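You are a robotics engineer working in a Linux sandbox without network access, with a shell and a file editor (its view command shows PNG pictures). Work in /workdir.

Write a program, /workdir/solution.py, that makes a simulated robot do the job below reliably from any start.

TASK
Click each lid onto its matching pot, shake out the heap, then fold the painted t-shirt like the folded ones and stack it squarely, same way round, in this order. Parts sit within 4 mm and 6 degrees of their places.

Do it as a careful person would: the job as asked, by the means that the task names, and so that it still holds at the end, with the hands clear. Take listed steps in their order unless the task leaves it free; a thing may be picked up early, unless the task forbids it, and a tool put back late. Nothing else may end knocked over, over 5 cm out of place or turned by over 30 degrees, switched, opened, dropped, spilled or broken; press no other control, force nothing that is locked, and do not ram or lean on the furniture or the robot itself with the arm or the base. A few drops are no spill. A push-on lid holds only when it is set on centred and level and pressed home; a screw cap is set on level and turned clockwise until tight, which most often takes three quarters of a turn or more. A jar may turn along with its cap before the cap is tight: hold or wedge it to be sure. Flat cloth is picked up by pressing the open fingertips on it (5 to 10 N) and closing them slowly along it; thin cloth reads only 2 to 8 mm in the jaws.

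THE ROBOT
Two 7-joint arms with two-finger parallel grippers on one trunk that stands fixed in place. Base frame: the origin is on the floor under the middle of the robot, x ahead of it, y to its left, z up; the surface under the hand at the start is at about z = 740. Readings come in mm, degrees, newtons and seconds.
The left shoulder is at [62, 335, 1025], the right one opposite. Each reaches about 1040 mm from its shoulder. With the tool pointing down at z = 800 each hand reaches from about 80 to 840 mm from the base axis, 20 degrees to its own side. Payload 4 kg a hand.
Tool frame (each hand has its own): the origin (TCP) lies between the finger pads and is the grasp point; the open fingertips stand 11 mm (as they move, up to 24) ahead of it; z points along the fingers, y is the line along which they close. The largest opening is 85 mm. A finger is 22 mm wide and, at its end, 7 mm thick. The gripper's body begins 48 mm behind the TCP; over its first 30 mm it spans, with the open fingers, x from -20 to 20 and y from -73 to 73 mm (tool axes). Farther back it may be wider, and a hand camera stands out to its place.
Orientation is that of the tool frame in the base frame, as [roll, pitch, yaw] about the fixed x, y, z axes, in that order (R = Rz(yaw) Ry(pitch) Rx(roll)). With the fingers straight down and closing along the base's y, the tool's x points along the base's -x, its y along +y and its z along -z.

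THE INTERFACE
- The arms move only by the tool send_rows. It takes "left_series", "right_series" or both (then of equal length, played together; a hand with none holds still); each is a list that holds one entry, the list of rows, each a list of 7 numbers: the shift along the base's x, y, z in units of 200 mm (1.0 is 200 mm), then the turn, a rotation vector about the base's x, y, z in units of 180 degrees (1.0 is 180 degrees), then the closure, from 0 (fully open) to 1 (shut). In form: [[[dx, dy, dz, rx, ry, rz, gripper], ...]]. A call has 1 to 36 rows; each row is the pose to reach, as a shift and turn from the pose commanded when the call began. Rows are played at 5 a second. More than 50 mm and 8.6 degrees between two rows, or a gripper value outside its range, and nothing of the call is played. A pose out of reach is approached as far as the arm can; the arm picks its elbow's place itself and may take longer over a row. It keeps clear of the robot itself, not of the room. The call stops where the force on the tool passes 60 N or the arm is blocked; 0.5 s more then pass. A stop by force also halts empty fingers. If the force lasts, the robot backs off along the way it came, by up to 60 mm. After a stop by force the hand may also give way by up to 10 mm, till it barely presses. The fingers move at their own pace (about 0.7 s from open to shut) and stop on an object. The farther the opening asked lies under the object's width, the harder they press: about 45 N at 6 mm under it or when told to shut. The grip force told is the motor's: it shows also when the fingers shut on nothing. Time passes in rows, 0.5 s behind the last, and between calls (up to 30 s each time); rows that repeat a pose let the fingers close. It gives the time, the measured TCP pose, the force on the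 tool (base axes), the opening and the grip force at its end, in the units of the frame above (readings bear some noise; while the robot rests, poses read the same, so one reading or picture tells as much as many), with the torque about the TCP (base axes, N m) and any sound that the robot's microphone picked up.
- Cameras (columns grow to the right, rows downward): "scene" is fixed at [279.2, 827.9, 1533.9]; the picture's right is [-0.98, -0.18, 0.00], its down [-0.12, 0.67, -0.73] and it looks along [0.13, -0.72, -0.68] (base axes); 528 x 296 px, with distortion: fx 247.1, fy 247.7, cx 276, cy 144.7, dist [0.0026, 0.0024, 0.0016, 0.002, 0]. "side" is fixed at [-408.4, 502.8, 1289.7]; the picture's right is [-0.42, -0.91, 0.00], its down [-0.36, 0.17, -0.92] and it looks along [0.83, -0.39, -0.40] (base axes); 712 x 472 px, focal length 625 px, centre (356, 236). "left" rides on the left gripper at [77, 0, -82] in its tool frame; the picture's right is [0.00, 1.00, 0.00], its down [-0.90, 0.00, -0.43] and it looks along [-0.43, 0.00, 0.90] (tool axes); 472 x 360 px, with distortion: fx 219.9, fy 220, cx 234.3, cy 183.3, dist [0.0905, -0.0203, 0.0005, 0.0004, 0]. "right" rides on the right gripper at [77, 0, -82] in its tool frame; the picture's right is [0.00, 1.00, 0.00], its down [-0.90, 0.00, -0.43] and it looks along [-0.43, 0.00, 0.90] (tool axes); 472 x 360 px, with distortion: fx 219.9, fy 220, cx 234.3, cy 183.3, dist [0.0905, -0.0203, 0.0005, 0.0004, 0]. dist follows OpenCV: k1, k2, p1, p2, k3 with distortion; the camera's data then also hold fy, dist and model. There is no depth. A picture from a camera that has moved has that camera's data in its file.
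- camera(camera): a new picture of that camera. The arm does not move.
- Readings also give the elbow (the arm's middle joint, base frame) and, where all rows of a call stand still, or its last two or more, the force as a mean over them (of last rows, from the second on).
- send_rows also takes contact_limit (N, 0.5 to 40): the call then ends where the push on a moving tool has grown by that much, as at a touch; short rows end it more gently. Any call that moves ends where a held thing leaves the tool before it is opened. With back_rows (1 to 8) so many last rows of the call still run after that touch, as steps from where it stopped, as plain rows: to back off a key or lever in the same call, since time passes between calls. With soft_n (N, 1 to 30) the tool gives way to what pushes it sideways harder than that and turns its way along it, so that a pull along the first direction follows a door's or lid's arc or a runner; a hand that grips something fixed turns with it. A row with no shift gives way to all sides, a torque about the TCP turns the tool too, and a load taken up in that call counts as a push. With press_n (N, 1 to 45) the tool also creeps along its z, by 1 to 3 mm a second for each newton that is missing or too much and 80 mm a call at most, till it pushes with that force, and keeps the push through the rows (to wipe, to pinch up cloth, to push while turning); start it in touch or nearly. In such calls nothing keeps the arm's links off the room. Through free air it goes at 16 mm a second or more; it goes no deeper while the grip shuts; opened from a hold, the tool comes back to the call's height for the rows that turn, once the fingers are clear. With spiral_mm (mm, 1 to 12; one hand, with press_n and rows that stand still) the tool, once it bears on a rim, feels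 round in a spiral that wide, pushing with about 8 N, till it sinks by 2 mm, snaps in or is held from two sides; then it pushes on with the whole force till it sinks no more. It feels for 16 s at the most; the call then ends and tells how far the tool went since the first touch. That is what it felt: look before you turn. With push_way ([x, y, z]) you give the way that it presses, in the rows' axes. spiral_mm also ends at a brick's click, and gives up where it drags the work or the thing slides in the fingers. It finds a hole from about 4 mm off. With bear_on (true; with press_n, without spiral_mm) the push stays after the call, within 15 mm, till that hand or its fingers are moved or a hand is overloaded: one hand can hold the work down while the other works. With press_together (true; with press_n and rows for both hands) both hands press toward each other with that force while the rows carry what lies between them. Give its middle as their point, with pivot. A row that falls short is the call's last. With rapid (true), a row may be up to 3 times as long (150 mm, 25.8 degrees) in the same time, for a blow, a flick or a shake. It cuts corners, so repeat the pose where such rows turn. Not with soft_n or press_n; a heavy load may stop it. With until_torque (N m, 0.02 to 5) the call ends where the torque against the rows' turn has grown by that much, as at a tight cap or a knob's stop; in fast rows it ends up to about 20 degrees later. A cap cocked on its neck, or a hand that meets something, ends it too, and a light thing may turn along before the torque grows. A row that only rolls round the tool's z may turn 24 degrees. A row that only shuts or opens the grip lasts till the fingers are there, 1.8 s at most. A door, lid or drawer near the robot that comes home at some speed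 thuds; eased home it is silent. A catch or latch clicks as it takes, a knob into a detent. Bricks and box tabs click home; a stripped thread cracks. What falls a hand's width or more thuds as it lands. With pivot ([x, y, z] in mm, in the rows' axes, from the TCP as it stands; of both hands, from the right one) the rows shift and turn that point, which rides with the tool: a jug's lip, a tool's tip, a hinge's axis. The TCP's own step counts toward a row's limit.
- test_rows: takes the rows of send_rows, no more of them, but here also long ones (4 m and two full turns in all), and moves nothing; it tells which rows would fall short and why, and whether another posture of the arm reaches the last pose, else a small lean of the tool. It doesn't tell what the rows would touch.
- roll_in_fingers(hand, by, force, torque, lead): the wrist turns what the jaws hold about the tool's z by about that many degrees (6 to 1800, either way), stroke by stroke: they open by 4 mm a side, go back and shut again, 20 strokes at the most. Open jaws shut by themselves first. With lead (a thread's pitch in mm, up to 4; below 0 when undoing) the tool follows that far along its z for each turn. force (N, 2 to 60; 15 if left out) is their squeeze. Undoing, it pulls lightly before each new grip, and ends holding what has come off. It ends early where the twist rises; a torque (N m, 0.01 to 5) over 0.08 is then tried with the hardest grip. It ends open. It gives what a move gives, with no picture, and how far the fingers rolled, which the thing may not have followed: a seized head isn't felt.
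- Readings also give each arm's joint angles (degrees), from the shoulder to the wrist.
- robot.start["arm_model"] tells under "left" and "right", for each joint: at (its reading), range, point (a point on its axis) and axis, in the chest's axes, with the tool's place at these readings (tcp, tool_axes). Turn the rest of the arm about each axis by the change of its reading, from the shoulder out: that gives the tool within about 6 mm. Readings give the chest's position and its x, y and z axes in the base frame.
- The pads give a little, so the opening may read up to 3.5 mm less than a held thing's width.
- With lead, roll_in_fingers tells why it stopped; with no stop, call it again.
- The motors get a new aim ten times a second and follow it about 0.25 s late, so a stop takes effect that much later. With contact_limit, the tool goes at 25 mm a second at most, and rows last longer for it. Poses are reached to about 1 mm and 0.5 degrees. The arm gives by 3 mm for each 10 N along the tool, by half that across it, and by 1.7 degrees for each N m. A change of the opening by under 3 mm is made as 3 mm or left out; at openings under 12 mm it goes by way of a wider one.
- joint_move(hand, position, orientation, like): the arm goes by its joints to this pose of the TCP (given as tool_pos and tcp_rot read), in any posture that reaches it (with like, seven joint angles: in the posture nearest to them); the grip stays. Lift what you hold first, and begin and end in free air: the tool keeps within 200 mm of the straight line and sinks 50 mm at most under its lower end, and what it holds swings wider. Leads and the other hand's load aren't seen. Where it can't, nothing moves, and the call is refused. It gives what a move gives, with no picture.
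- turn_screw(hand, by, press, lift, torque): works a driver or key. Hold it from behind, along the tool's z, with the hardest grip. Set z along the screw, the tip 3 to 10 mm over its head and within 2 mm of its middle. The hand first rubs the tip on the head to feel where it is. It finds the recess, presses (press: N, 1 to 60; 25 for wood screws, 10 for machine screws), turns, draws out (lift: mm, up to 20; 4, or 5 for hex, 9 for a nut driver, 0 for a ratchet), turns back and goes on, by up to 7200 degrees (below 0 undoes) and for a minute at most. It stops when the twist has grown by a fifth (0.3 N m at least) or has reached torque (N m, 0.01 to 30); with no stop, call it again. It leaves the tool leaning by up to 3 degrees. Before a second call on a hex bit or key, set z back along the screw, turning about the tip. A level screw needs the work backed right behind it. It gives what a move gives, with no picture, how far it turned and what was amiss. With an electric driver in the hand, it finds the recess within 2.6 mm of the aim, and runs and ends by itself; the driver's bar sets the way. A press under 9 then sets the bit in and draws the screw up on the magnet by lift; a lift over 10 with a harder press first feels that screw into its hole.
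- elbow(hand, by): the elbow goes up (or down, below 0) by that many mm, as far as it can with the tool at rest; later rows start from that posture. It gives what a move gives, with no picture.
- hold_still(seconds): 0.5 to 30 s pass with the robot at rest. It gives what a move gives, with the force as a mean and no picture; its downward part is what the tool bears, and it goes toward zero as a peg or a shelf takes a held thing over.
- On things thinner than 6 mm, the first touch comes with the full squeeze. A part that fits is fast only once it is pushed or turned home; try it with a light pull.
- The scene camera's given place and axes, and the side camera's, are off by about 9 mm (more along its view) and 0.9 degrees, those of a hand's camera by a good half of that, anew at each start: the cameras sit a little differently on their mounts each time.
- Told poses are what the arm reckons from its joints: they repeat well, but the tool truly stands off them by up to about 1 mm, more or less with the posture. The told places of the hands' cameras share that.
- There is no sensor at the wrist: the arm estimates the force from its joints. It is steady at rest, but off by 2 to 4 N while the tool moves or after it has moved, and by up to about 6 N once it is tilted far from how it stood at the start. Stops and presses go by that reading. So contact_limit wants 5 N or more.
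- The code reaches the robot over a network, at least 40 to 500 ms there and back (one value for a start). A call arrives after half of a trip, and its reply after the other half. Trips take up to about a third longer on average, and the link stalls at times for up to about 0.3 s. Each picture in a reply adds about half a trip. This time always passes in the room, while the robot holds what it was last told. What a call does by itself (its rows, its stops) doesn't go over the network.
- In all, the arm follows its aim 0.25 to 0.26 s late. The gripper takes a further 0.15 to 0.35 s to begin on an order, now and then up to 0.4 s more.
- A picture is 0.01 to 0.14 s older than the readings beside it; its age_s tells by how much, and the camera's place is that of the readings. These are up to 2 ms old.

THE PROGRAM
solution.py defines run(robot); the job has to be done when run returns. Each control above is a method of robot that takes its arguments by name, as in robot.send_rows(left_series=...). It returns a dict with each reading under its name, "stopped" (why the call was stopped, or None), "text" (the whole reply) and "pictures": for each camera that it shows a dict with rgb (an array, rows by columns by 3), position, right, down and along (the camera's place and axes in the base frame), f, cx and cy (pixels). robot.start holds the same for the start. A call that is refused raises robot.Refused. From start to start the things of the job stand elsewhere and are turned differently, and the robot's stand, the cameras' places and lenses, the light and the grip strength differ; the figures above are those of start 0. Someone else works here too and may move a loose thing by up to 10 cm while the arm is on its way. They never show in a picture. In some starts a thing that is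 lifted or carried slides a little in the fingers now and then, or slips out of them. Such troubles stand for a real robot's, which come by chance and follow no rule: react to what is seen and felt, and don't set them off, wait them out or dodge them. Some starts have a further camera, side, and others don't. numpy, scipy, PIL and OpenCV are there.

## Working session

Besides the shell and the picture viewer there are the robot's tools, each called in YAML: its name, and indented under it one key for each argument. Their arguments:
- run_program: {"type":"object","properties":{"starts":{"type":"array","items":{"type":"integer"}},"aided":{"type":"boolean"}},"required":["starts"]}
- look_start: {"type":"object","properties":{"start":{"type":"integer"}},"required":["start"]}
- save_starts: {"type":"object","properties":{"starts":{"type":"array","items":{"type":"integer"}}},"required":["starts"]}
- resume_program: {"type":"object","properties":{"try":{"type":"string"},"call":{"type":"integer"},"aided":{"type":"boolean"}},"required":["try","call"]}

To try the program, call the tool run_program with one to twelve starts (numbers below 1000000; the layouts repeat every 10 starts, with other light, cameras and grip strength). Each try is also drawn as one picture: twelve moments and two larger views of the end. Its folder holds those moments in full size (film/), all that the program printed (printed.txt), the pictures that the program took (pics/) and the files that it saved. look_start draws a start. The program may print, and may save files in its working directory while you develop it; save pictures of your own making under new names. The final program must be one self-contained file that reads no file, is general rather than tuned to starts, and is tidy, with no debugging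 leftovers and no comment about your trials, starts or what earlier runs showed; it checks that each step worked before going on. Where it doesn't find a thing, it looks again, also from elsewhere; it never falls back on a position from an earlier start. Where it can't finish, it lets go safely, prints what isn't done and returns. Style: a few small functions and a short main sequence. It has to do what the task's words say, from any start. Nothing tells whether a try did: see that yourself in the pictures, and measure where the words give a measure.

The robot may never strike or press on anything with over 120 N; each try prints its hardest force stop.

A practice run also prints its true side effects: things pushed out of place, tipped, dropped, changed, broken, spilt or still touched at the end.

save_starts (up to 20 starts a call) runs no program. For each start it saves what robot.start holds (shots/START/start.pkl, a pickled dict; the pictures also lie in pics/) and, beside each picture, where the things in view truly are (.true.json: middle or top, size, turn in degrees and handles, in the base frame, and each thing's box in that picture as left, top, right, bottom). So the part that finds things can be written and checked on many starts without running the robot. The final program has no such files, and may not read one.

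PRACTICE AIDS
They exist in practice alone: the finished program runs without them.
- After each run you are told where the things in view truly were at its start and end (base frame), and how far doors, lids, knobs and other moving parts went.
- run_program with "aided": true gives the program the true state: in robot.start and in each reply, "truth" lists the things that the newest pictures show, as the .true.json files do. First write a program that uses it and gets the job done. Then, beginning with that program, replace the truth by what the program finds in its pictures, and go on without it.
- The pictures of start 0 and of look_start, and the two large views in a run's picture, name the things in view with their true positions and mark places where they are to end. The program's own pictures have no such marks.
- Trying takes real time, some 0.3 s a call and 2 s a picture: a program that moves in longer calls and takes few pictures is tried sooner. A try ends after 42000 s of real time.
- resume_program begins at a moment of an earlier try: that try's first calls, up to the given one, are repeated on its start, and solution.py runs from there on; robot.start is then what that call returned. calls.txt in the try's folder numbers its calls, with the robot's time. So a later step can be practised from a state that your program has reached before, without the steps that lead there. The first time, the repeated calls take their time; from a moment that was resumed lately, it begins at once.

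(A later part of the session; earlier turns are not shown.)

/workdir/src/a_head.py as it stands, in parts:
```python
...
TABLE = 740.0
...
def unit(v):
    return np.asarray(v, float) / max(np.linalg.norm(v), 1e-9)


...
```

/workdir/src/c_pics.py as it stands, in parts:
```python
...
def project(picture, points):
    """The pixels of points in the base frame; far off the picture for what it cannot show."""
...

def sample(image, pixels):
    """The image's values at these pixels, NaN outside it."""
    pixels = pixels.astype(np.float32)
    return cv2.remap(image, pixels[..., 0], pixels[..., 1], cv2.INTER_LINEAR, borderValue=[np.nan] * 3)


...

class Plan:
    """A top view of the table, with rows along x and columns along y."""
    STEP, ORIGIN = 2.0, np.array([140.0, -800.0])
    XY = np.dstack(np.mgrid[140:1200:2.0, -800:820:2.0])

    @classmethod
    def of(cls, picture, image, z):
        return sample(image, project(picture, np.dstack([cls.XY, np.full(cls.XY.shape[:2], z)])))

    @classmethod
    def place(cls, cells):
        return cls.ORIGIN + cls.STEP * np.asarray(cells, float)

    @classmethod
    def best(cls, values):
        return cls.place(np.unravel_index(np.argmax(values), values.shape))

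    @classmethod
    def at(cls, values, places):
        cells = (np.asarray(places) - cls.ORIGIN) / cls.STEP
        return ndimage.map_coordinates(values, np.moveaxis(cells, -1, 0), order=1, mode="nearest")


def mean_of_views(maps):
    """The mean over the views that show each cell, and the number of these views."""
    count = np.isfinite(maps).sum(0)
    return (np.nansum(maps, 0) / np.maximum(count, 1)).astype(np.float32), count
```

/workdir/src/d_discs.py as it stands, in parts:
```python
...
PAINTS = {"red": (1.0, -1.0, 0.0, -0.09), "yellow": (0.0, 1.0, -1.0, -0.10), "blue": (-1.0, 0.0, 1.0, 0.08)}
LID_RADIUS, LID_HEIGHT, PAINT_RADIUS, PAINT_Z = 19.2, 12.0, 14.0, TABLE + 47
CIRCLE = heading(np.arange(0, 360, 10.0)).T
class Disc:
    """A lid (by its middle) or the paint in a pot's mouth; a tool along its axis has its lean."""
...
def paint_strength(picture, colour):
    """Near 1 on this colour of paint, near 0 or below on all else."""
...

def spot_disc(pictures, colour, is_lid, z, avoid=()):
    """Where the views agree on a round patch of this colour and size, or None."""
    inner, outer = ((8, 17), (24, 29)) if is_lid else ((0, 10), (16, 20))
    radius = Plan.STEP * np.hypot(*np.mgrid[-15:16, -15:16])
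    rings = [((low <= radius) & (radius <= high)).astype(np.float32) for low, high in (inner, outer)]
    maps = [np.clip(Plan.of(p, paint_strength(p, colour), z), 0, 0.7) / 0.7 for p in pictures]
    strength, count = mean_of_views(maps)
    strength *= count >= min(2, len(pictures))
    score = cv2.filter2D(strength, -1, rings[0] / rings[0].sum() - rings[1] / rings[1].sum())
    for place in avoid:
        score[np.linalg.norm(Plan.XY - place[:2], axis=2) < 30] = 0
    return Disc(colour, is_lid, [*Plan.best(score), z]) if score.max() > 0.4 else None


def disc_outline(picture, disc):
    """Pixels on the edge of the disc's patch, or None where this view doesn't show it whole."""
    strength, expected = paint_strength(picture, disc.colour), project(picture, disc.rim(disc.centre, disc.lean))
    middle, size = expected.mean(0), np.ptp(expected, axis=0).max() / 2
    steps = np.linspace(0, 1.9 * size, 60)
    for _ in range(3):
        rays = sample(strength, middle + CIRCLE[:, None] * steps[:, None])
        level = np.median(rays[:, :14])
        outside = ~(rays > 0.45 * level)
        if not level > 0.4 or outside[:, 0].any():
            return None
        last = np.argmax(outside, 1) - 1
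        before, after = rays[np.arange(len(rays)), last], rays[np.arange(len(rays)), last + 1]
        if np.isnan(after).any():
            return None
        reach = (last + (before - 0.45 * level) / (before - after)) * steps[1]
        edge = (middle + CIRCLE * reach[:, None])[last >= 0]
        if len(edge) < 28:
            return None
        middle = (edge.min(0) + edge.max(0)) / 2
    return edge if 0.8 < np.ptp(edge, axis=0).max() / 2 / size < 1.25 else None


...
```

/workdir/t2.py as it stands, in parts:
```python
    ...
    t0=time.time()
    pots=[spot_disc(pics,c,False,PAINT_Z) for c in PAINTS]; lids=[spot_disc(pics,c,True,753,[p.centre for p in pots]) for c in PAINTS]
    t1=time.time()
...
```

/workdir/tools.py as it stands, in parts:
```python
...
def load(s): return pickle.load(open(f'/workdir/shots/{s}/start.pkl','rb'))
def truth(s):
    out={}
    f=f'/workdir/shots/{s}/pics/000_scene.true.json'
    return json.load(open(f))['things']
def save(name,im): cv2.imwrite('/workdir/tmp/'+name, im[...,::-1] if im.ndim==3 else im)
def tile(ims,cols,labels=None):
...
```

```bash
cd /workdir; cat base.py tools.py show.py e1.py e2.py fake.py dry.py
```

```text
import numpy as np, cv2, pickle, time
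from scipy.spatial.transform import Rotation as Rot
TABLE=740.0
HANDS=('left','right')
def turn_of(yaw,lean):
    """Tool down, turned by yaw (0: camera on the far side), then leaning by degrees toward (x, y)."""
    return Rot.from_rotvec([lean[1],-lean[0],0],degrees=True)*Rot.from_euler('xz',[180,yaw],degrees=True)
def pose(p,yaw,lean=(0,0),gap=85):
    return np.array([*p,yaw,*lean,gap],float)
def tip_ahead(gap):
    return 11+57*(np.cos(np.arcsin((gap/2-5)/57))-0.765)
class Arms:
    def __init__(s,robot):
        s.robot=robot; s.last=robot.start; s.T=time.time()
        s.gap={h:(0.0 if s.last[h+'_gripper_force']>5 else min(85,s.last[h+'_finger_gap'])) for h in HANDS}
    def rot(s,h): return Rot.from_euler('xyz',s.last[h+'_tcp_rot'],degrees=True)
    def at(s,h):
        z=s.rot(h).apply([0,0,1]); lean=z[:2]/max(np.hypot(*z[:2]),1e-9)*np.degrees(np.arccos(np.clip(-z[2],-1,1)))
        yaw=(Rot.from_rotvec([lean[1],-lean[0],0],degrees=True).inv()*s.rot(h)*turn_of(0,(0,0)).inv()).as_rotvec(degrees=True)[2]
        return pose(s.last[h+'_tool_pos'],yaw,lean,s.gap[h])
    def play(s,rows,**kw):
        n=max(len(p) for p in rows.values())
        rows={h:list(p)+[p[-1]]*(n-len(p)) for h,p in rows.items()}
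        for i in range(0,n,36):
            a={}
            for h,p in rows.items():
                p0,r0=np.array(s.last[h+'_tool_pos']),s.rot(h).inv()
                a[h+'_series']=[[[*((q[:3]-p0)/200).tolist(),*((turn_of(q[3],q[4:6])*r0).as_rotvec()/np.pi).tolist(),float(np.clip(1-q[6]/85,0,1))] for q in p[i:i+36]]]
                s.gap[h]=p[i:i+36][-1][6]
            s.last=s.robot.send_rows(**a,**kw)
            if s.last['stopped']: print('stopped:',s.last['stopped']); break
        return s.last
    def move(s,step=45,turn=8,kw={},**ways):
        """ways: hand -> pose or list of poses; both hands pass their k-th poses together"""
        ways={h:np.vstack([s.at(h),w]) for h,w in ways.items()}
        m=max(len(w) for w in ways.values())
        ways={h:np.vstack([w]+[w[-1]]*(m-len(w))) for h,w in ways.items()}
        rows={h:[] for h in ways}
        for k in range(1,m):
            st=step[k-1] if np.ndim(step) else step
            n=max(max(np.linalg.norm(d[:3])/st,np.linalg.norm(d[3:6])/turn) for d in (w[k]-w[k-1] for w in ways.values()))
            n=max(1,int(np.ceil(n)))
            for h,w in ways.items():
                for i in range(1,n+1):
                    q=w[k-1]+(w[k]-w[k-1])*i/n; q[6]=w[k][6]; rows[h].append(q)
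        if np.max(step)>50 or turn>8.5: kw=dict(kw,rapid=True)
        return s.play(rows,**kw)
    def home(s,h,q):
        like=[0,25,0,75,0,60,0]
        s.last=s.robot.joint_move(hand=h,position=q[:3].tolist(),orientation=turn_of(q[3],q[4:6]).as_euler('xyz',degrees=True).tolist(),like=like)
    def fast(s,**ways): return s.move(step=100,turn=20,**ways)
    def shot(s,cam):
        r=s.robot.camera(camera=cam); s.last={**s.last,**r}; return r['pictures'][cam]
    def log(s,tag,*hands):
        r=s.last
        print(tag,'t=%.1f real=%.0f'%(r['t'],time.time()-s.T),*[f"{h[0]}:{np.round(s.at(h)[:6]).astype(int).tolist()} z={r[h+'_tool_pos'][2]} F={r[h+'_force']} gap={r[h+'_finger_gap']}/{r[h+'_gripper_force']}" for h in hands],flush=True)
def but(q,**kw):
    q=q.copy()
    for k,v in kw.items():
        if k=='by': q[:3]+=v
        else: q[{'x':0,'y':1,'z':2,'xy':slice(0,2),'p':slice(0,3),'yaw':3,'lean':slice(4,6),'gap':6}[k]]=v
    return q
def shirt(r):
    for t in r.get('truth',[]):
        if t['name']=='painted t-shirt': return t
def thing(r,name):
    for t in r.get('truth',[]):
        if t['name']==name: return t
def tell(A):
    t=shirt(A.last)
    if t: print('   shirt',np.array(t['own_corners']).astype(int).tolist(),'neck',t['neck'],'open',t['lies_open'],'top',t['top_z'])
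    return t
def project(pic,P):
    d=np.asarray(P,float)-pic['position']
    z=d@pic['along']; zz=np.maximum(z,1e-3); x=d@pic['right']/zz; y=d@pic['down']/zz
    k1,k2,p1,p2,_=pic.get('dist',np.zeros(5)); r2=x*x+y*y; g=1+k1*r2+k2*r2*r2
    u=pic['f']*(x*g+2*p1*x*y+p2*(r2+2*x*x))+pic['cx']; v=pic.get('fy',pic['f'])*(y*g+p1*(r2+2*y*y)+2*p2*x*y)+pic['cy']
    bad=(z<1)|(r2>2.5)
    return np.stack([np.where(bad,-1e4,u),np.where(bad,-1e4,v)],-1)
def ortho(pic,x0,x1,y0,y1,z=TABLE,res=2.0,img=None):
    """rows run from x1 down to x0, columns from y1 to y0 (as seen from above by the robot)"""
    X,Y=np.meshgrid(np.arange(x1,x0,-res),np.arange(y1,y0,-res),indexing='ij')
    uv=project(pic,np.dstack([X,Y,np.full_like(X,z)])).astype(np.float32)
    return cv2.remap(pic['rgb'] if img is None else img,uv[...,0],uv[...,1],cv2.INTER_LINEAR)
def cam_at(eye,yaw,lean,gap=85):
    return pose(np.array(eye,float)-turn_of(yaw,lean).apply([77,0,-82]),yaw,lean,gap)
import pickle, json, numpy as np, cv2, glob, os
def load(s): return pickle.load(open(f'/workdir/shots/{s}/start.pkl','rb'))
def truth(s):
    out={}
    f=f'/workdir/shots/{s}/pics/000_scene.true.json'
    return json.load(open(f))['things']
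def save(name,im): cv2.imwrite('/workdir/tmp/'+name, im[...,::-1] if im.ndim==3 else im)
def tile(ims,cols,labels=None):
    h=max(i.shape[0] for i in ims); w=max(i.shape[1] for i in ims)
    rows=(len(ims)+cols-1)//cols
    o=np.zeros((rows*h,cols*w,3),np.uint8)
    for k,i in enumerate(ims):
        if i.ndim==2: i=np.dstack([i]*3)
        i=np.ascontiguousarray(i).copy()
        if labels: cv2.putText(i,str(labels[k]),(4,16),0,0.55,(255,0,255),2)
        o[k//cols*h:k//cols*h+i.shape[0],k%cols*w:k%cols*w+i.shape[1]]=i
    return o
from base import *
def loadpic(f):
    p=json.load(open(f[:-4]+'.json')); p={k:(np.array(v) if isinstance(v,list) else v) for k,v in p.items()}
    p['rgb']=cv2.imread(f)[...,::-1].copy(); return p
def grid(im,x0,x1,y0,y1,res,step=100):
    im=np.ascontiguousarray(im).copy()
    for x in range(int(np.ceil(x0/step))*step,int(x1),step):
        r=int((x1-x)/res); cv2.line(im,(0,r),(8,r),(0,0,255),1); cv2.putText(im,str(x),(9,r+4),0,0.35,(0,0,255),1)
        for y in range(int(np.ceil(y0/step))*step,int(y1),step): cv2.drawMarker(im,(int((y1-y)/res),r),(0,0,255),0,4)
    for y in range(int(np.ceil(y0/step))*step,int(y1),step):
        c=int((y1-y)/res); cv2.putText(im,str(y),(c-12,im.shape[0]-4),0,0.35,(0,0,255),1)
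    return im
import sys
from tools import *
# usage: show.py rundir [filter] [scale] [cols] [from] [to]
d=sys.argv[1] if sys.argv[1]!='last' else sorted(glob.glob('runs/*'))[-1]
flt=sys.argv[2].split(',') if len(sys.argv)>2 else ['']
sc=float(sys.argv[3]) if len(sys.argv)>3 else 1
cols=int(sys.argv[4]) if len(sys.argv)>4 else 3
a=int(sys.argv[5]) if len(sys.argv)>5 else 1
b=int(sys.argv[6]) if len(sys.argv)>6 else 99999
fs=[f for f in sorted(glob.glob(d+'/pics/*.png'),key=lambda f:int(os.path.basename(f).split('_')[0])) if any(k in os.path.basename(f) for k in flt) and a<=int(os.path.basename(f).split('_')[0])<=b]
ims=[cv2.imread(f)[...,::-1] for f in fs]
W=int(472*sc)
ims=[cv2.resize(i,None,fx=W/i.shape[1],fy=W/i.shape[1],interpolation=cv2.INTER_AREA if W<i.shape[1] else cv2.INTER_CUBIC) for i in ims]
save('a.png',tile(ims,cols,[os.path.basename(f)[:-4] for f in fs])); print(d,len(fs))
def near_yaw(deg,pref,period=180): return pref+(deg-pref+period/2)%period-period/2
def pinch(A,h,xy,yaw,gap=40,force=7,lean=(0,0),via=None):
    R=turn_of(yaw,lean); tip=np.array([*xy,TABLE]); p=tip-R.apply([0,0,tip_ahead(gap)])
    q=pose(p,yaw,lean,gap)
    A.fast(**{h:([] if via is None else [via])+[but(q,by=[0,0,110])]}); A.shot(h)
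    A.move(**{h:[but(q,by=[0,0,25]),but(q,by=[0,0,8])]}); A.log('above',h)
    q=A.at(h)
    A.play({h:[q,q]+[but(q,gap=g) for g in (gap*.66,gap*.33,0)]},press_n=force,push_way=[0,0,-1]); A.log('pinched',h); print(A.last['text'].split('chest')[0][-10:], A.last['text'].split('chest axes')[-1][60:]); A.shot(h)
def look(A,h,xy=(600,0),z=1300):
    A.fast(**{h:cam_at([*xy,z],0,(25,0))}); A.shot(h); return tell(A)
def run(robot):
    A=Arms(robot); t=tell(A); c=np.array(t['own_corners']); mid=np.array(t['centre'])
    variant={709:0,781:1,688:2}[int(mid[0])]
    A.home('left',pose([560,360,1100],0,(20,0))); A.home('right',pose([560,-300,1100],0,(20,0))); print(A.last['left_joint angles'],A.last['right_joint angles']); A.log('home')
    if variant in(0,2):
        d=mid[:2]-c[2,:2]; d/=np.linalg.norm(d)
        yaw=near_yaw(np.degrees(np.arctan2(d[1],d[0]))-90,-45)
        pinch(A,'right',c[2,:2]+d*25,yaw,gap=40 if variant==0 else 30)
        q=A.at('right')
        A.move(step=[45,60,60],right=[but(q,by=[0,30,100]),pose([680,-330,1250],yaw,(45,0),0),pose([680,-30,1400],yaw,(60,25),0)],left=[A.at('left'),A.at('left'),cam_at([450,420,1250],-60,(35,-60))]); A.log('up','right')
        A.shot('left');A.shot('scene');A.shot('right');tell(A)
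        A.move(step=[60,60,45],right=[pose([680,200,1370],yaw,(50,45),0),pose([680,150,1250],yaw,(40,30),0),pose([680,-300,860],yaw,(10,0),0)],left=[pose([450,450,1200],0,(25,0))]);A.log('trailed','right')
        t=look(A,'left',(620,100),1250); A.shot('scene')
        c=np.array(t['own_corners']); 
        if variant==0:
            d=np.array(t['neck'][:2])-c[3,:2]; d/=np.linalg.norm(d); k=3
        else:
            k=int(np.argmax(c[:2,1])); d=np.array(t['centre'][:2])-c[k,:2]; d/=np.linalg.norm(d)
        yl=near_yaw(np.degrees(np.arctan2(d[1],d[0]))-90,0)
        pinch(A,'left',c[k,:2]+d*28,yl,gap=40,lean=(8,0))
        w=190 if variant==0 else 220
        A.move(step=[45,60],left=[but(A.at('left'),by=[0,0,100]),pose([640,w,1280],0,(45,0),0)],right=[but(A.at('right'),by=[0,0,100]),pose([640,-w,1280],0,(45,0),0)]);A.log('both up','left','right')
        A.shot('left');A.shot('right');A.shot('scene');t=tell(A)
        A.move(step=15,kw=dict(contact_limit=5),left=but(A.at('left'),by=[0,45,0]),right=but(A.at('right'),by=[0,-45,0]));A.log('stretched','left','right')
        A.shot('left');A.shot('right');A.shot('scene');A.shot('side');t=tell(A)
        L,R=A.at('left'),A.at('right')
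        way=lambda q:[but(q,x=330,z=1230,lean=(10,0)),but(q,x=360,z=1150,lean=(10,0)),but(q,x=760,z=785,lean=(25,0))]
        A.move(step=[60,45,45],left=way(L),right=way(R));A.log('laid','left','right')
        A.move(left=[but(A.at('left'),gap=40),but(A.at('left'),gap=40,by=[0,0,100])],right=[but(A.at('right'),gap=40),but(A.at('right'),gap=40,by=[0,0,100])])
        A.fast(left=cam_at([620,30,1300],0,(25,0)),right=pose([500,-400,1100],0,(10,0))); A.shot('left');A.shot('scene');tell(A);A.log('end')
    else:
        q=pose([mid[0],mid[1],t['top_z']-15],0,(15,0),60)
        A.fast(right=but(q,by=[-30,0,100]));A.shot('right')
        A.move(right=[q,but(q,gap=0)]);A.log('heap','right');A.shot('right')
        A.move(step=60,right=[but(q,gap=0,by=[-30,30,250]),pose([660,20,1130],20,(30,25),0)],left=[cam_at([450,420,1150],-60,(35,-55))]);A.log('up','right')
        A.shot('left');A.shot('scene');tell(A)
        q=A.at('right')
        A.play({'right':[but(q,by=[0,0,z]) for z in (100,0,100,0,100,0,0)]},rapid=True);A.log('shaken','right')
        A.shot('left');A.shot('scene');tell(A)
        A.move(right=[pose([660,100,1060],20,(25,25),0),pose([680,-200,850],20,(10,0),0)],left=[pose([450,450,1200],0,(25,0))]);A.log('trailed','right')
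        t=look(A,'left',(620,100),1200); A.shot('scene')
def view(target,dist,yaw,lean):
    R=turn_of(yaw,lean); return cam_at(np.array(target,float)-dist*R.apply([-0.18,0,0.983]),yaw,lean)
def run(robot):
    A=Arms(robot)
    A.home('left',view([470,450,750],450,0,(0,0))); A.home('right',pose([560,-300,1100],0,(20,0)))
    D=[]
    def snap(h):
        p=A.shot(h); D.append((h,p,A.last[h+'_tool_pos'],A.last[h+'_tcp_rot'],A.last.get('truth')))
    snap('left')
    T=[t for t in A.last['truth'] if 'lid' in t['name'] or t['name']=='fabric paint set']
    P=np.array([t['centre'] for t in T]); c=(P.min(0)+P.max(0))/2; s=[t for t in T if 'set' in t['name']][0]['centre']
    for yaw,lean in ((-80,(-10,-25)),(0,(-20,0)),(80,(-10,25)),(130,(-10,0))):
        A.fast(left=[view(c,300,yaw,lean)]*2); snap('left')
    A.fast(left=pose([350,600,1150],0,(10,10)))
    for yaw,lean in ((0,(10,35)),(90,(0,40))):
        A.fast(right=[view(c,400,yaw,lean)]*2); snap('right')
    pickle.dump(D,open('survey.pkl','wb'))
"""Kinematic stand-in for the robot: checks row limits and reach, counts time."""
import numpy as np, pickle, json, copy
from scipy.spatial.transform import Rotation as Rot
from kin import Kin
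class Refused(Exception): pass
class Fake:
    Refused=Refused
    def __init__(s,n,truth=None):
        s.start=pickle.load(open(f'/workdir/shots/{n}/start.pkl','rb')); s.start['truth']=json.load(open(f'/workdir/shots/{n}/pics/000_scene.true.json'))['things']
        s.r=dict(s.start); s.K={h:Kin(s.start,h) for h in ('left','right')}; s.n=0
    def send_rows(s,left_series=None,right_series=None,rapid=False,**kw):
        s.n+=1; r=dict(s.r); k=3 if rapid else 1; track={}
        for h,se in (('left',left_series),('right',right_series)):
            if not se: continue
            p0=np.array(r[h+'_tool_pos']); r0=Rot.from_euler('xyz',r[h+'_tcp_rot'],degrees=True); pp,pr=p0,r0; worst=(0,0,None); 
            for row in se[0]:
                p=p0+200*np.array(row[:3]); R=Rot.from_rotvec(np.pi*np.array(row[3:6]))*r0
                if np.linalg.norm(p-pp)>50*k or np.degrees((R*pr.inv()).magnitude())>8.6*k: print('!! ROW TOO LONG',s.n,h,np.linalg.norm(p-pp),np.degrees((R*pr.inv()).magnitude()))
                q,e,a,P=s.K[h].ik(p,R); pp,pr=p,R
                if e>max(worst[0],1.5): worst=(int(e),int(a),p.round().tolist(),q.round().tolist())
                if P[3:,2].min()<850: print('!! low link',s.n,h,P[3:,2].round())
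            if worst[0]: print('!! REACH',s.n,h,worst)
            r[h+'_tool_pos']=p.tolist(); r[h+'_tcp_rot']=R.as_euler('xyz',degrees=True).tolist(); r[h+'_finger_gap']=max(4,85*(1-row[6])); n=len(se[0]); r[h+'_joint angles']=q.round(1).tolist()
        r['t']=r['t']+n*0.2+0.7; s.r=r; return r
    def joint_move(s,hand,position,orientation,like):
        q,e,a,P=s.K[hand].ik(np.array(position),Rot.from_euler('xyz',orientation,degrees=True),np.array(like,float))
        if e>1.5: print('!! joint_move',e)
        s.r=dict(s.r,**{hand+'_tool_pos':position,hand+'_tcp_rot':orientation,hand+'_joint angles':q.round(1).tolist()}); return s.r
    def camera(s,camera): s.r=dict(s.r,t=s.r['t']+0.3); return {'pictures':s.r['pictures'],'text':'taken','truth':s.start['truth']}
    def hold_still(s,seconds): s.r=dict(s.r,t=s.r['t']+seconds); return s.r
import sys, importlib.util
from fake import Fake
sp=importlib.util.spec_from_file_location('s','solution.py'); m=importlib.util.module_from_spec(sp); sp.loader.exec_module(m)
for n in sys.argv[1:]:
    print('== start',n); f=Fake(int(n)); m.run(f); print('t',f.r['t'])
```

```bash
cd /workdir; cat > t3.py <<'EOF'
import time,sys
from tools import *
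exec(open('src/a_head.py').read()+open('src/c_pics.py').read()+open('src/d_discs.py').read())
s=int(sys.argv[1])
D=pickle.load(open(f'runs/007_start{s}/survey.pkl','rb')); T={t['name']:t for t in truth(s)}
pics=[dict(d[1],hand=d[0],gap=85) for d in D]
ims=[]
for p in pics:
    im=p['rgb'].copy(); im[np.isnan(paint_strength(p,'red'))]//=2; im[np.isnan(paint_strength(p,'red')),2]+=80; ims.append(im)
st=np.dstack([np.nan_to_num(np.clip(paint_strength(pics[2],c),0,1))*255 for c in PAINTS]).astype(np.uint8); ims.append(st)
st=np.dstack([mean_of_views([np.clip(Plan.of(p, paint_strength(p, c), PAINT_Z), 0, 0.7) / 0.7 for p in pics])[0]*255 for c in PAINTS]).astype(np.uint8)[50:290,500:760]
ims.append(cv2.resize(st,None,fx=1.5,fy=1.5))
save('a.png',tile(ims,3))
EOF
python t3.py 0
```

```text
(no output)
```

View /workdir/tmp/a.png

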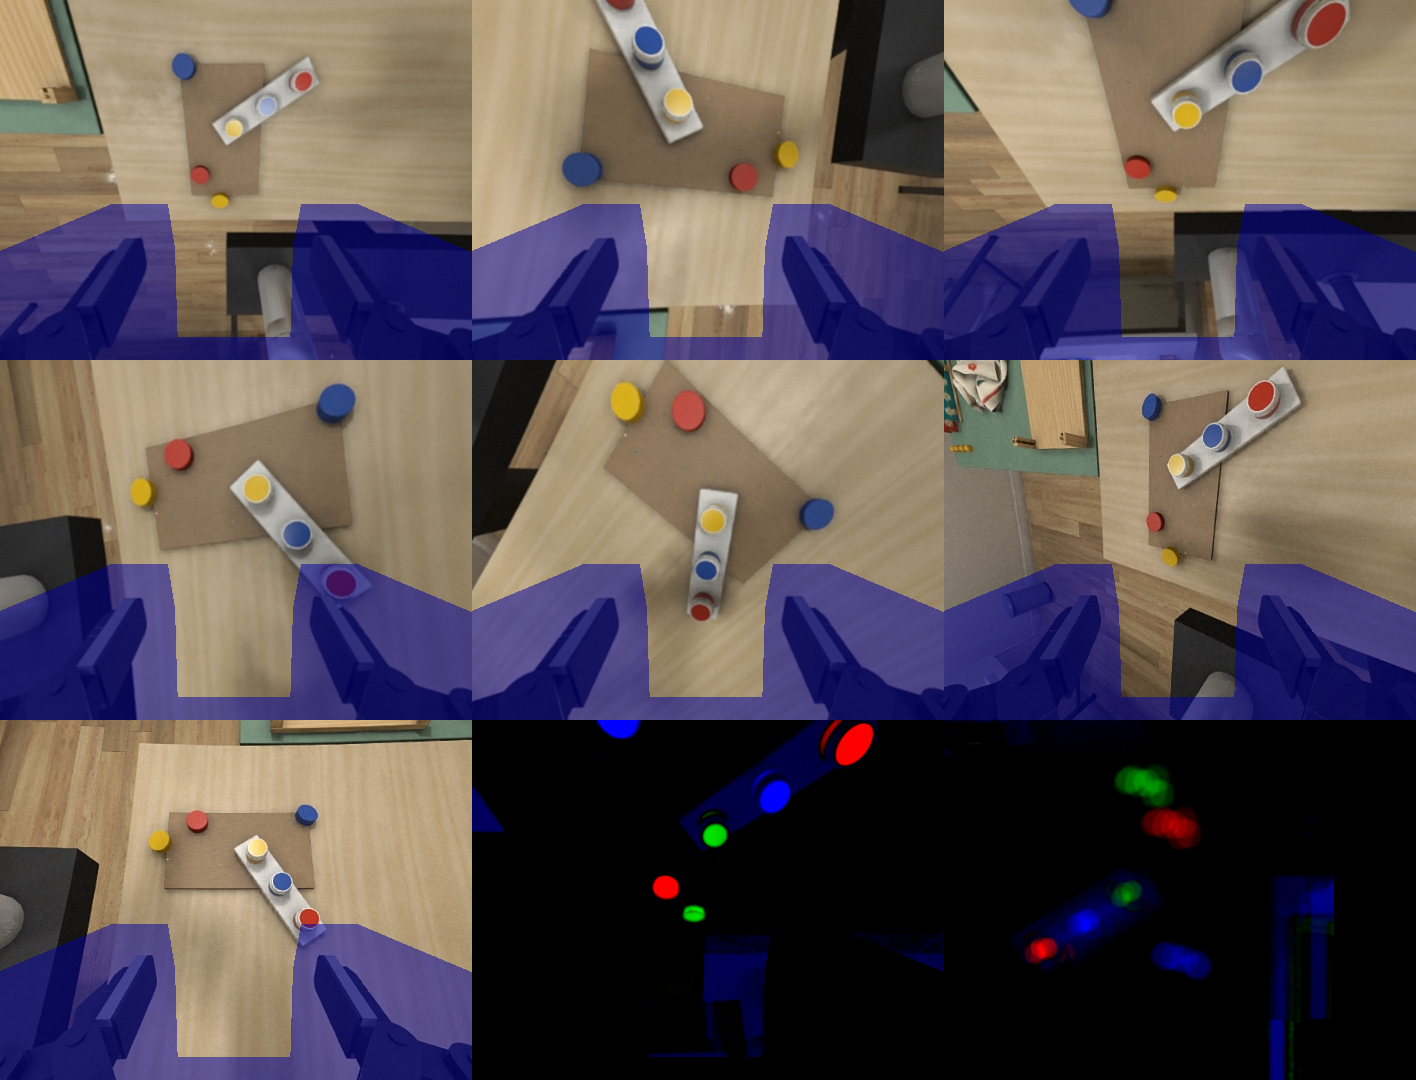

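```bash
cd /workdir; python - <<'EOF'
import re
s=open('src/c_pics.py').read()
a=s.index('class Plan:'); b=s.index('def mean_of_views')
s=s[:a]+'''class Plan:
    """A top view of a part of the table, with rows along x and columns along y."""

    def __init__(self, low, high, step=2.0):
        self.low, self.step = np.array(low, float), step
        self.xy = np.dstack(np.mgrid[low[0]:high[0]:step, low[1]:high[1]:step])

    def of(self, picture, image, z):
        return sample(image, project(picture, np.dstack([self.xy, np.full(self.xy.shape[:2], z)])))

    def place(self, cells):
        return self.low + self.step * np.asarray(cells, float)

    def best(self, values):
        return self.place(np.unravel_index(np.argmax(values), values.shape))

    def at(self, values, places):
        cells = (np.asarray(places) - self.low) / self.step
        return ndimage.map_coordinates(values, np.moveaxis(cells, -1, 0), order=1, mode="nearest")


'''+s[b:]
open('src/c_pics.py','w').write(s)
s=open('src/d_discs.py').read()
a=s.index('def spot_disc'); b=s.index('def disc_outline')
s=s[:a]+'''def spot_disc(pictures, plan, colour, is_lid, heights, avoid=()):
    """Where the views agree on a round patch of this colour and size, or None."""
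    inner, outer = ((8, 17), (24, 29)) if is_lid else ((0, 10), (16, 20))
    radius = plan.step * np.hypot(*np.mgrid[-15:16, -15:16])
    rings = [((low <= radius) & (radius <= high)).astype(np.float32) for low, high in (inner, outer)]
    best, disc = 0.3, None
    for z in heights:
        strength, count = mean_of_views([np.clip(plan.of(p, paint_strength(p, colour), z) / 0.7, 0, 1) for p in pictures])
        strength *= count >= min(2, len(pictures))
        score = cv2.filter2D(strength, -1, rings[0] / rings[0].sum() - rings[1] / rings[1].sum())
        for place in avoid:
            score[np.linalg.norm(plan.xy - place[:2], axis=2) < 30] = 0
        if score.max() > best:
            best, disc = score.max(), Disc(colour, is_lid, [*plan.best(score), z])
    if disc: disc.score=best
    return disc


'''+s[b:]
open('src/d_discs.py','w').write(s)
s=open('t2.py').read()
s=s.replace("pots=[spot_disc(pics,c,False,PAINT_Z) for c in PAINTS]; lids=[spot_disc(pics,c,True,753,[p.centre for p in pots]) for c in PAINTS]","pl=Plan((200,200),(800,800)); pots=[spot_disc(pics,pl,c,False,range(776,801,6)) for c in PAINTS]; lids=[spot_disc(pics,pl,c,True,(747,754),[p.centre for p in pots]) for c in PAINTS]; print([round(float(d.score),2) for d in pots+lids])")
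open('t2.py','w').write(s)
EOF
python t2.py
```

```text
Traceback (most recent call last):
  File "/workdir/t2.py", line 9, in <module>
    pl=Plan((200,200),(800,800)); pots=[spot_disc(pics,pl,c,False,range(776,801,6)) for c in PAINTS]; lids=[spot_disc(pics,pl,c,True,(747,754),[p.centre for p in pots]) for c in PAINTS]; print([round(float(d.score),2) for d in pots+lids])
                                                                                                                                                                                                              ^^^^^^^
AttributeError: 'NoneType' object has no attribute 'score'
```

```bash
cd /workdir; cat > t3.py <<'EOF'
import time,sys
from tools import *
exec(open('src/a_head.py').read()+open('src/c_pics.py').read()+open('src/d_discs.py').read().replace('0.3, None','0.0, None'))
for s in range(10):
    D=pickle.load(open(f'runs/007_start{s}/survey.pkl','rb')); T={t['name']:t for t in truth(s)}
    pics=[dict(d[1],hand=d[0],gap=85) for d in D]
    pl=Plan((200,200),(800,800)); pots=[spot_disc(pics,pl,c,False,range(776,801,6)) for c in PAINTS]; lids=[spot_disc(pics,pl,c,True,(747,754),[p.centre for p in pots]) for c in PAINTS]
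    print(s,[(round(float(d.score),2),d.centre.astype(int).tolist()) for d in pots+lids])
    print('   ',[T[c+' pot lid']['centre'] for c in PAINTS],T['fabric paint set']['centre'],T['fabric paint set']['size'],[T[c+' pot lid']['size'] for c in PAINTS])
EOF
python t3.py
```

```text
0 [(0.66, [544, 332, 782]), (0.33, [314, 472, 776]), (0.43, [508, 388, 788]), (0.61, [366, 512, 754]), (0.28, [286, 484, 747]), (0.66, [566, 524, 754])]
    [[371.0, 515.0, 752.0], [307.0, 474.0, 750.0], [571.0, 530.0, 751.0]] [512.0, 388.0, 765.0] [50.0, 200.0, 43.0] [[39.0, 38.0, 12.0], [39.0, 38.0, 12.0], [39.0, 38.0, 12.0]]
1 [(0.92, [340, 332, 788]), (0.53, [470, 364, 788]), (0.63, [408, 348, 794]), (0.9, [430, 468, 754]), (0.79, [372, 518, 754]), (0.95, [532, 448, 754])]
    [[428.0, 469.0, 752.0], [369.0, 519.0, 750.0], [532.0, 447.0, 752.0]] [405.0, 348.0, 766.0] [50.0, 200.0, 43.0] [[39.0, 38.0, 12.0], [39.0, 38.0, 12.0], [39.0, 38.0, 12.0]]
2 [(0.68, [474, 374, 782]), (0.58, [332, 384, 782]), (0.45, [404, 380, 788]), (0.7, [374, 488, 747]), (0.74, [294, 560, 747]), (0.74, [532, 510, 747])]
    [[376.0, 485.0, 752.0], [297.0, 556.0, 751.0], [527.0, 504.0, 752.0]] [403.0, 384.0, 765.0] [50.0, 200.0, 43.0] [[39.0, 38.0, 12.0], [39.0, 38.0, 12.0], [39.0, 38.0, 12.0]]
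3 [(0.54, [448, 358, 794]), (0.62, [324, 318, 794]), (0.48, [510, 482, 782]), (0.67, [440, 430, 754]), (0.65, [328, 488, 754]), (0.24, [384, 354, 754])]
    [[438.0, 432.0, 752.0], [324.0, 489.0, 752.0], [509.0, 488.0, 752.0]] [382.0, 341.0, 766.0] [50.0, 200.0, 43.0] [[39.0, 38.0, 12.0], [39.0, 38.0, 12.0], [39.0, 38.0, 12.0]]
4 [(0.89, [494, 316, 788]), (0.72, [368, 366, 794]), (0.59, [432, 340, 794]), (0.87, [412, 468, 754]), (0.8, [308, 442, 754]), (0.9, [554, 448, 754])]
    [[415.0, 469.0, 752.0], [311.0, 443.0, 752.0], [555.0, 448.0, 751.0]] [431.0, 342.0, 766.0] [50.0, 200.0, 43.0] [[39.0, 38.0, 12.0], [39.0, 38.0, 12.0], [39.0, 38.0, 12.0]]
5 [(0.93, [582, 340, 788]), (0.81, [574, 474, 794]), (0.59, [578, 406, 794]), (0.86, [420, 426, 754]), (0.78, [330, 416, 754]), (0.91, [402, 358, 754])]
    [[421.0, 425.0, 752.0], [329.0, 413.0, 752.0], [403.0, 356.0, 752.0]] [576.0, 406.0, 765.0] [50.0, 200.0, 43.0] [[39.0, 38.0, 12.0], [39.0, 38.0, 12.0], [39.0, 38.0, 12.0]]
6 [(0.7, [348, 352, 788]), (0.42, [484, 380, 794]), (0.5, [558, 490, 776]), (0.79, [314, 444, 754]), (0.71, [370, 504, 747]), (0.29, [404, 364, 754])]
    [[316.0, 443.0, 752.0], [374.0, 503.0, 750.0], [563.0, 496.0, 752.0]] [419.0, 365.0, 767.0] [50.0, 200.0, 43.0] [[39.0, 38.0, 12.0], [39.0, 38.0, 12.0], [39.0, 38.0, 12.0]]
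7 [(0.68, [304, 290, 788]), (0.54, [438, 314, 788]), (0.51, [372, 302, 788]), (0.88, [396, 448, 754]), (0.76, [326, 448, 754]), (0.89, [486, 402, 754])]
    [[394.0, 451.0, 752.0], [324.0, 451.0, 752.0], [486.0, 403.0, 752.0]] [370.0, 303.0, 767.0] [50.0, 200.0, 43.0] [[39.0, 38.0, 12.0], [39.0, 38.0, 12.0], [39.0, 38.0, 12.0]]
8 [(0.66, [546, 514, 800]), (0.79, [672, 476, 800]), (0.58, [610, 498, 800]), (0.75, [494, 652, 754]), (0.76, [390, 606, 754]), (0.78, [418, 518, 754])]
    [[494.0, 651.0, 752.0], [391.0, 604.0, 751.0], [421.0, 517.0, 752.0]] [612.0, 497.0, 766.0] [50.0, 200.0, 43.0] [[39.0, 38.0, 12.0], [39.0, 38.0, 12.0], [39.0, 38.0, 12.0]]
9 [(0.89, [342, 356, 788]), (0.68, [478, 350, 788]), (0.51, [528, 402, 776]), (0.78, [450, 430, 754]), (0.92, [282, 452, 754]), (0.3, [632, 606, 747])]
    [[448.0, 431.0, 752.0], [279.0, 454.0, 751.0], [534.0, 406.0, 752.0]] [409.0, 353.0, 767.0] [50.0, 200.0, 43.0] [[39.0, 38.0, 12.0], [39.0, 38.0, 12.0], [39.0, 38.0, 12.0]]
```

```bash
cd /workdir; python - <<'EOF'
s=open('src/c_pics.py').read()
s=s.replace('''def sample(image''','''def rays_of(picture, pixels):
    """Unit vectors from the camera through these pixels."""
    lens = np.array([[picture["f"], 0, picture["cx"]], [0, picture["fy"], picture["cy"]], [0, 0, 1]])
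    flat = cv2.undistortPoints(np.float64(pixels).reshape(-1, 1, 2), lens, np.array(picture["dist"]))[:, 0]
    rays = flat @ [picture["right"], picture["down"]] + picture["along"]
    return rays / np.linalg.norm(rays, axis=1, keepdims=True)


def sample(image''')
open('src/c_pics.py','w').write(s)
s=open('src/d_discs.py').read()
a=s.index('def spot_disc'); b=s.index('def disc_outline')
s=s[:a]+'''def round_patches(picture, colour):
    """For each round patch of this colour: the camera's place, the ray to it and the angle it spans."""
    mask = cv2.morphologyEx(np.uint8(paint_strength(picture, colour) > 0.5), cv2.MORPH_OPEN, np.ones((3, 3)))
    for contour in cv2.findContours(mask, cv2.RETR_EXTERNAL, cv2.CHAIN_APPROX_NONE)[0]:
        sides = cv2.minAreaRect(contour)[1]
        if min(sides) > max(6, 0.45 * max(sides)) and cv2.contourArea(contour) > 0.7 * np.prod(sides):
            rays = rays_of(picture, contour)
            middle = unit(rays.mean(0))
            yield picture["position"], middle, 2 * np.arccos((rays @ middle).min())


def spot_disc(pictures, colour, is_lid):
    """Where the views agree on a round patch of this colour, size and height, or None."""
    radius, heights = (LID_RADIUS, np.arange(6, 16, 3)) if is_lid else (PAINT_RADIUS, np.arange(38, 62, 3))
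    patches = [patch for picture in pictures for patch in round_patches(picture, colour) if patch[1][2] < -0.3]
    if not patches:
        return None
    places = np.array([eye + ray * (TABLE + h - eye[2]) / ray[2] for eye, ray, _ in patches for h in heights])
    score = 0
    for eye, ray, span in patches:
        miss = np.linalg.norm(np.cross(places - eye, ray), axis=1)
        size = span * np.linalg.norm(places - eye, axis=1) / (2 * radius)
        score += np.exp(-(miss / 14) ** 2 - ((size - 1) / 0.18) ** 2)
    return Disc(colour, is_lid, places[np.argmax(score)]) if score.max() > 0.5 * min(2, len(pictures)) else None


'''+s[b:]
s=s.replace('LID_RADIUS, LID_HEIGHT, PAINT_RADIUS, PAINT_Z = 19.2, 12.0, 14.0, TABLE + 47','LID_RADIUS, LID_HEIGHT, PAINT_RADIUS = 19.2, 12.0, 14.0')
open('src/d_discs.py','w').write(s)
s=open('t2.py').read()
a=s.index('pl=Plan'); b=s.index('\n',a)
s=s[:a]+"pots=[spot_disc(pics,c,False) for c in PAINTS]; lids=[spot_disc(pics,c,True) for c in PAINTS]; print([(lambda d: d and d.centre.astype(int).tolist())(spot_disc(pics[:1],c,k)) for k in (0,1) for c in PAINTS])"+s[b:]
open('t2.py','w').write(s)
EOF
python t2.py
```

```text
[[542, 335, 778], None, [504, 392, 778], [362, 523, 755], [295, 483, 746], [564, 538, 755]]
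0 t 0.1 3.4 err 0.60 [7, 7, 6, 4, 3, 6] [ 1.7 -5.2  3.2  0.4  0.7  0.6] [-1.1 -3.4  1.5  0.5  0.2  0.3]
    [ 0.4 -0.1  0.2] 4/0 [ 0.9  1.  -0.3] 16/12 [-0.2 -0.8 -0.8] 17/15 set [-37.1  56.8   2.3] [1.  3.1] 2 [67.8 68. ] [-0.1 -0.2 -0.1]
[[337, 325, 778], None, [410, 348, 799], [431, 466, 755], None, [533, 444, 755]]
1 t 0.1 3.7 err 0.51 [7, 6, 7, 6, 3, 7] [-2.7  1.6  0.2 -0.1 -0.   0.2] [ 0.7  0.5  0.1 -0.3  0.1  0.4]
    [0.3 0.  1. ] 4/0 [ 0.6 -0.1  0.4] 15/12 [-1.2 -0.1  1.6] 9/0 set [64.8 17.4  2. ] [1.  2.8] 4 [67.8 67.3] [-0.4  0.8  0.3]
[[477, 373, 778], [334, 384, 778], [413, 383, 799], [382, 488, 755], [297, 562, 746], [536, 507, 755]]
2 t 0.1 4.0 err 0.68 [7, 5, 6, 6, 7, 6] [-0.4  2.9 16.9 -0.1  0.2  0.4] [-1.2 -5.7  6.7 -0.  -0.1  0.3]
    [0.1 1.  0.7] 2/0 [ 0.5  0.9 -0.7] 17/15 [-0.7 -0.2  1. ] 7/0 set [-68.3   5.8   0.4] [0.5 7.4] 9 [68.2 68.2] [-0.4  0.5  0.4]
[None, [351, 479, 799], [389, 335, 799], [440, 424, 746], [325, 483, 746], [512, 481, 755]]
3 t 0.1 2.5 err 0.61 [7, 6, 7, 5, 5, 7] [-3.5 -3.4  1.2 -0.8 -0.2 -0.2] [ 0.6  5.9  7.1 -0.2  0.3  0.1]
    [ 0.7 -1.1  1. ] 4/0 [ 0.1 -0.9  0.4] 10/0 [-0.3 -0.9  2.2] 8/0 set [-64.  -21.   -1.6] [-0.7  7.7] 5 [67.9 68.1] [0.6 0.2 0.6]
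[[494, 312, 778], [336, 443, 799], [434, 343, 799], [414, 468, 755], [308, 442, 746], [555, 448, 755]]
4 t 0.2 2.9 err 0.54 [7, 7, 6, 7, 6, 6] [-1.8 -3.   1.2 -0.3  0.2  0.2] [ 7.9  1.2  4.6  0.7 -0.2  0.4]
    [-0.3 -0.2  0.2] 6/0 [-0.2 -0.1  0.4] 6/0 [ 0.3 -0.1 -0.1] 19/15 set [-63.4  23.5   2.4] [-1.3  1.9] 5 [68.2 68.2] [ 0.3 -0.9  0.4]
[[583, 339, 778], [339, 419, 778], [578, 410, 799], [419, 428, 746], None, [403, 359, 755]]
5 t 0.1 4.0 err 0.57 [7, 7, 7, 6, 5, 6] [ 3.  -0.4  0.1 -0.1  0.1 -0.2] [-1.7  2.4  0.8 -0.2  0.8  0.1]
    [ 0.1 -0.2  0.5] 8/0 [0.2 0.2 0.2] 8/0 [ 0.2 -0.5  0.9] 12/0 set [-3.3 68.6  2.7] [-5.7  1.1] 6 [68.1 67.9] [0.4 0.7 1.2]
[[341, 354, 778], [389, 501, 799], [416, 372, 799], [307, 449, 746], [368, 508, 746], [557, 500, 755]]
6 t 0.2 3.9 err 0.95 [7, 7, 6, 6, 2, 6] [ 2.6 -2.2 -4.9  0.3  0.4 -0.2] [-2.9 -3.4 -2.6 -0.1  0.7  0.3]
    [-0.5  0.3  0.6] 6/0 [ 0.4 -0.2  0.5] 15/12 [-0.2 -0.1  2.6] 9/0 set [-36.  106.6   2.4] [1.9 1.1] 0 [ 69.5 112.3] [0.5 0.5 1.5]
[None, [354, 444, 799], [380, 302, 799], [397, 444, 746], [328, 443, 746], [490, 397, 755]]
7 t 0.1 2.5 err 0.50 [7, 6, 7, 5, 5, 6] [-2.3  2.3 -3.9 -0.4 -0.6  0.5] [-2.  -3.   2.4 -0.   0.1 -0.2]
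    [-0.2  0.2 -0.4] 19/18 [ 0.5 -0.2  1. ] 4/0 [-0.2 -0.4  2.5] 8/0 set [66.8 12.5  1.7] [-0.4  2.2] 0 [67.9 68. ] [-0.2  1.3  1.9]
[[541, 518, 778], None, [607, 497, 787], [490, 652, 755], [383, 610, 746], [414, 520, 755]]
8 t 0.1 4.4 err 0.51 [7, 7, 7, 6, 3, 7] [ 1.5 -3.2 -0.3  0.3  0.3 -0.2] [-0.2  5.  15.8  0.1  0.2  0.2]
    [ 0.1 -0.4 -0.9] 18/17 [ 0.1  0.2 -0.2] 17/16 [-0.9  0.2  0.8] 13/0 set [ 65.4 -18.2  -1.6] [-0.6  4.2] 4 [67.8 68.1] [-0.1  0.   0.5]
[[459, 430, 799], [310, 450, 799], [415, 352, 799], [447, 427, 746], [278, 450, 746], [396, 338, 746]]
9 t 0.1 2.5 err 0.79 [5, 6, 6, 7, 5, 6] [-4.1  0.4  1.3 -0.1  0.1 -0.3] [ 0.6 -1.8 -4.6 -0.5  0.5 -1.1]
    [ 0.1  0.1 -0.3] 1/0 [-0.6 -0.6 -2.4] 18/14 [0.3 0.9 1.1] 13/0 set [69.5 -2.4 -0.2] [ 0.2 -0.8] 0 [68.4 68.2] [ 1.3  0.2 -0. ]
```

```bash
cd /workdir; cat > t3.py <<'EOF'
import time,sys
from tools import *
exec(open('src/a_head.py').read()+open('src/c_pics.py').read()+open('src/d_discs.py').read())
ims=[]
for s,c in ((9,'blue'),(5,'blue'),(3,'yellow'),(5,'red'),(0,'yellow')):
    D=pickle.load(open(f'runs/007_start{s}/survey.pkl','rb')); T={t['name']:t for t in truth(s)}
    pics=[dict(d[1],hand=d[0],gap=85) for d in D]
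    l=spot_disc(pics,c,True)
    for p in pics:
        u,v=project(p,l.centre).astype(int); im=cv2.copyMakeBorder(p['rgb'],30,30,30,30,0)[v:v+60,u:u+60]
        im=cv2.resize(im,None,fx=4,fy=4,interpolation=cv2.INTER_CUBIC); e=disc_outline(p,l)
        if e is not None:
            for x,y in e: cv2.circle(im,(int((x-u+30.5)*4),int((y-v+30.5)*4)),1,(0,255,0),-1)
        ims.append(im)
save('a.png',tile(ims,7))
EOF
python t3.py
```

```text
Traceback (most recent call last):
  File "/workdir/t3.py", line 11, in <module>
    im=cv2.resize(im,None,fx=4,fy=4,interpolation=cv2.INTER_CUBIC); e=disc_outline(p,l)
cv2.error: OpenCV(4.12.0) /io/opencv/modules/imgproc/src/resize.cpp:4208: error: (-215:Assertion failed) !ssize.empty() in function 'resize'
```

View /workdir/tmp/a.png

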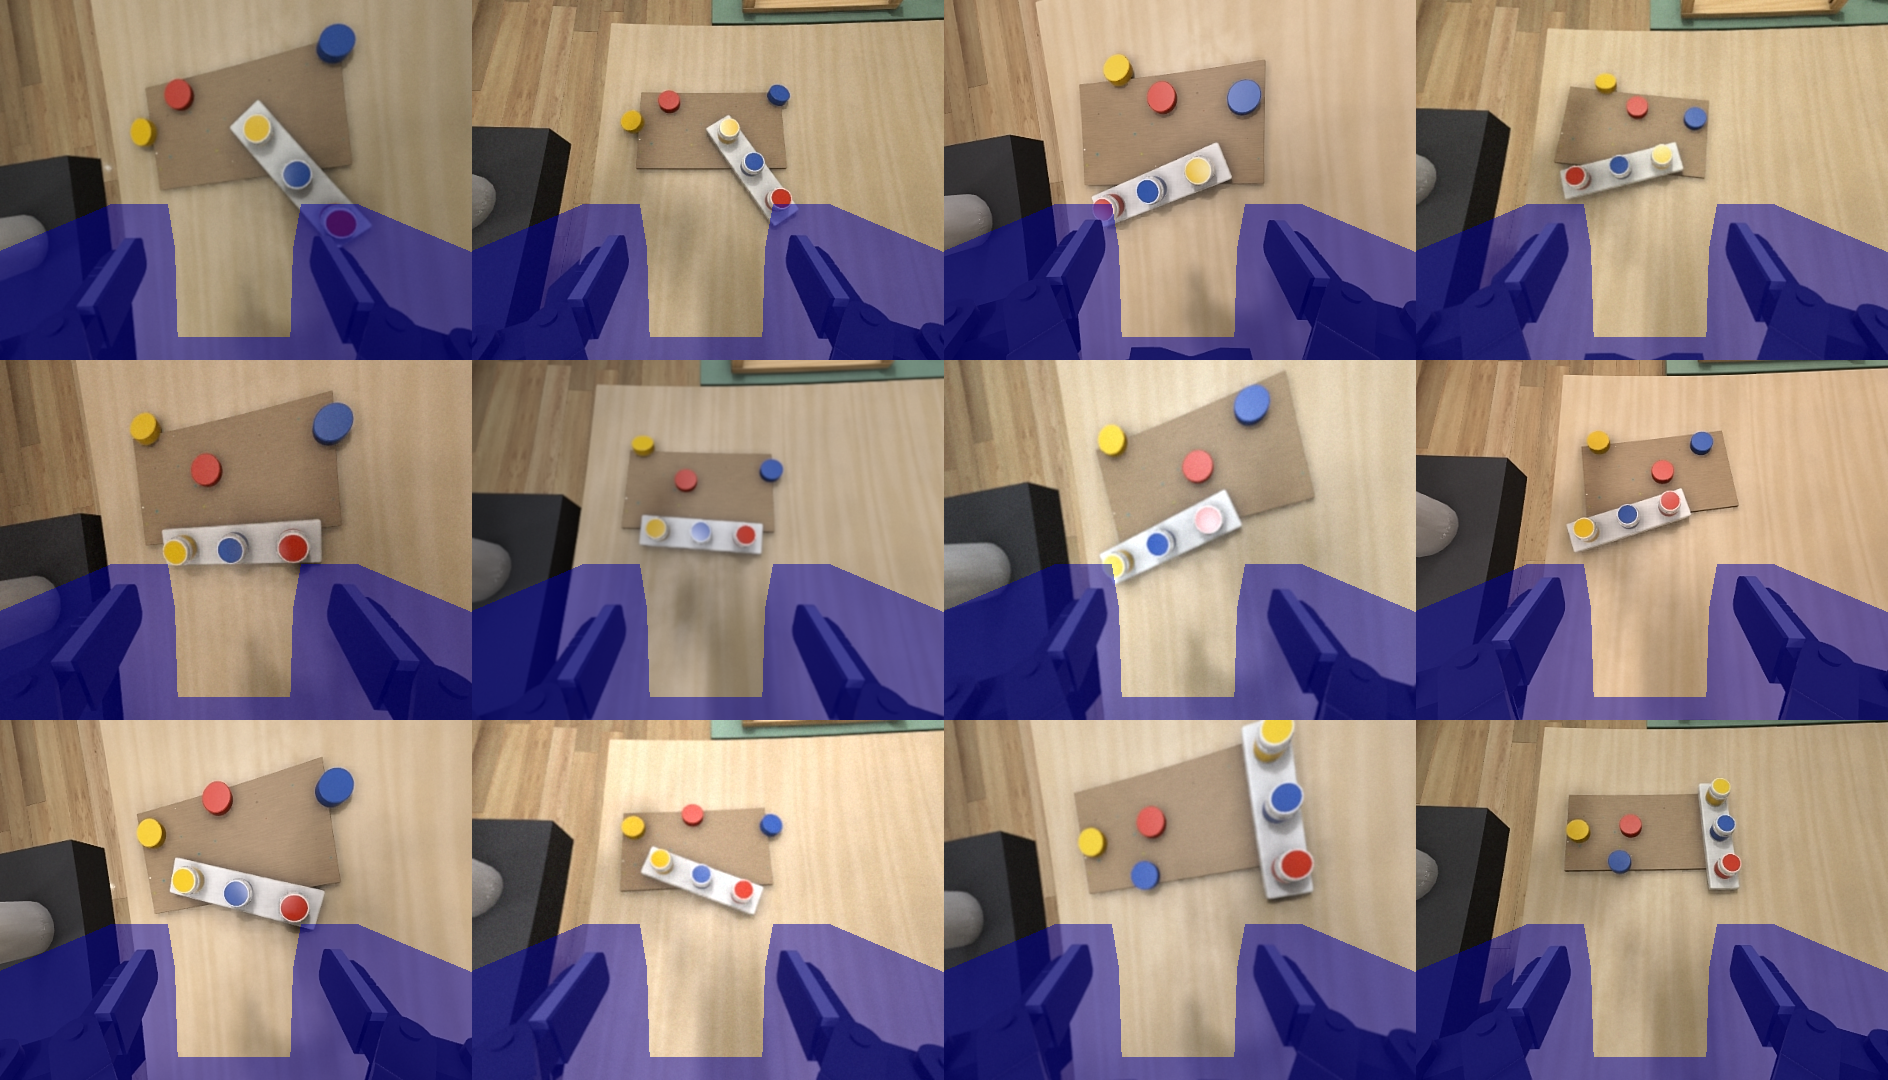

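```bash
cd /workdir; sed -i 's/u,v=project(p,l.centre).astype(int);/u,v=np.clip(project(p,l.centre),0,[471,359]).astype(int);/' t3.py; python t3.py && echo ok
```

```text
ok
```

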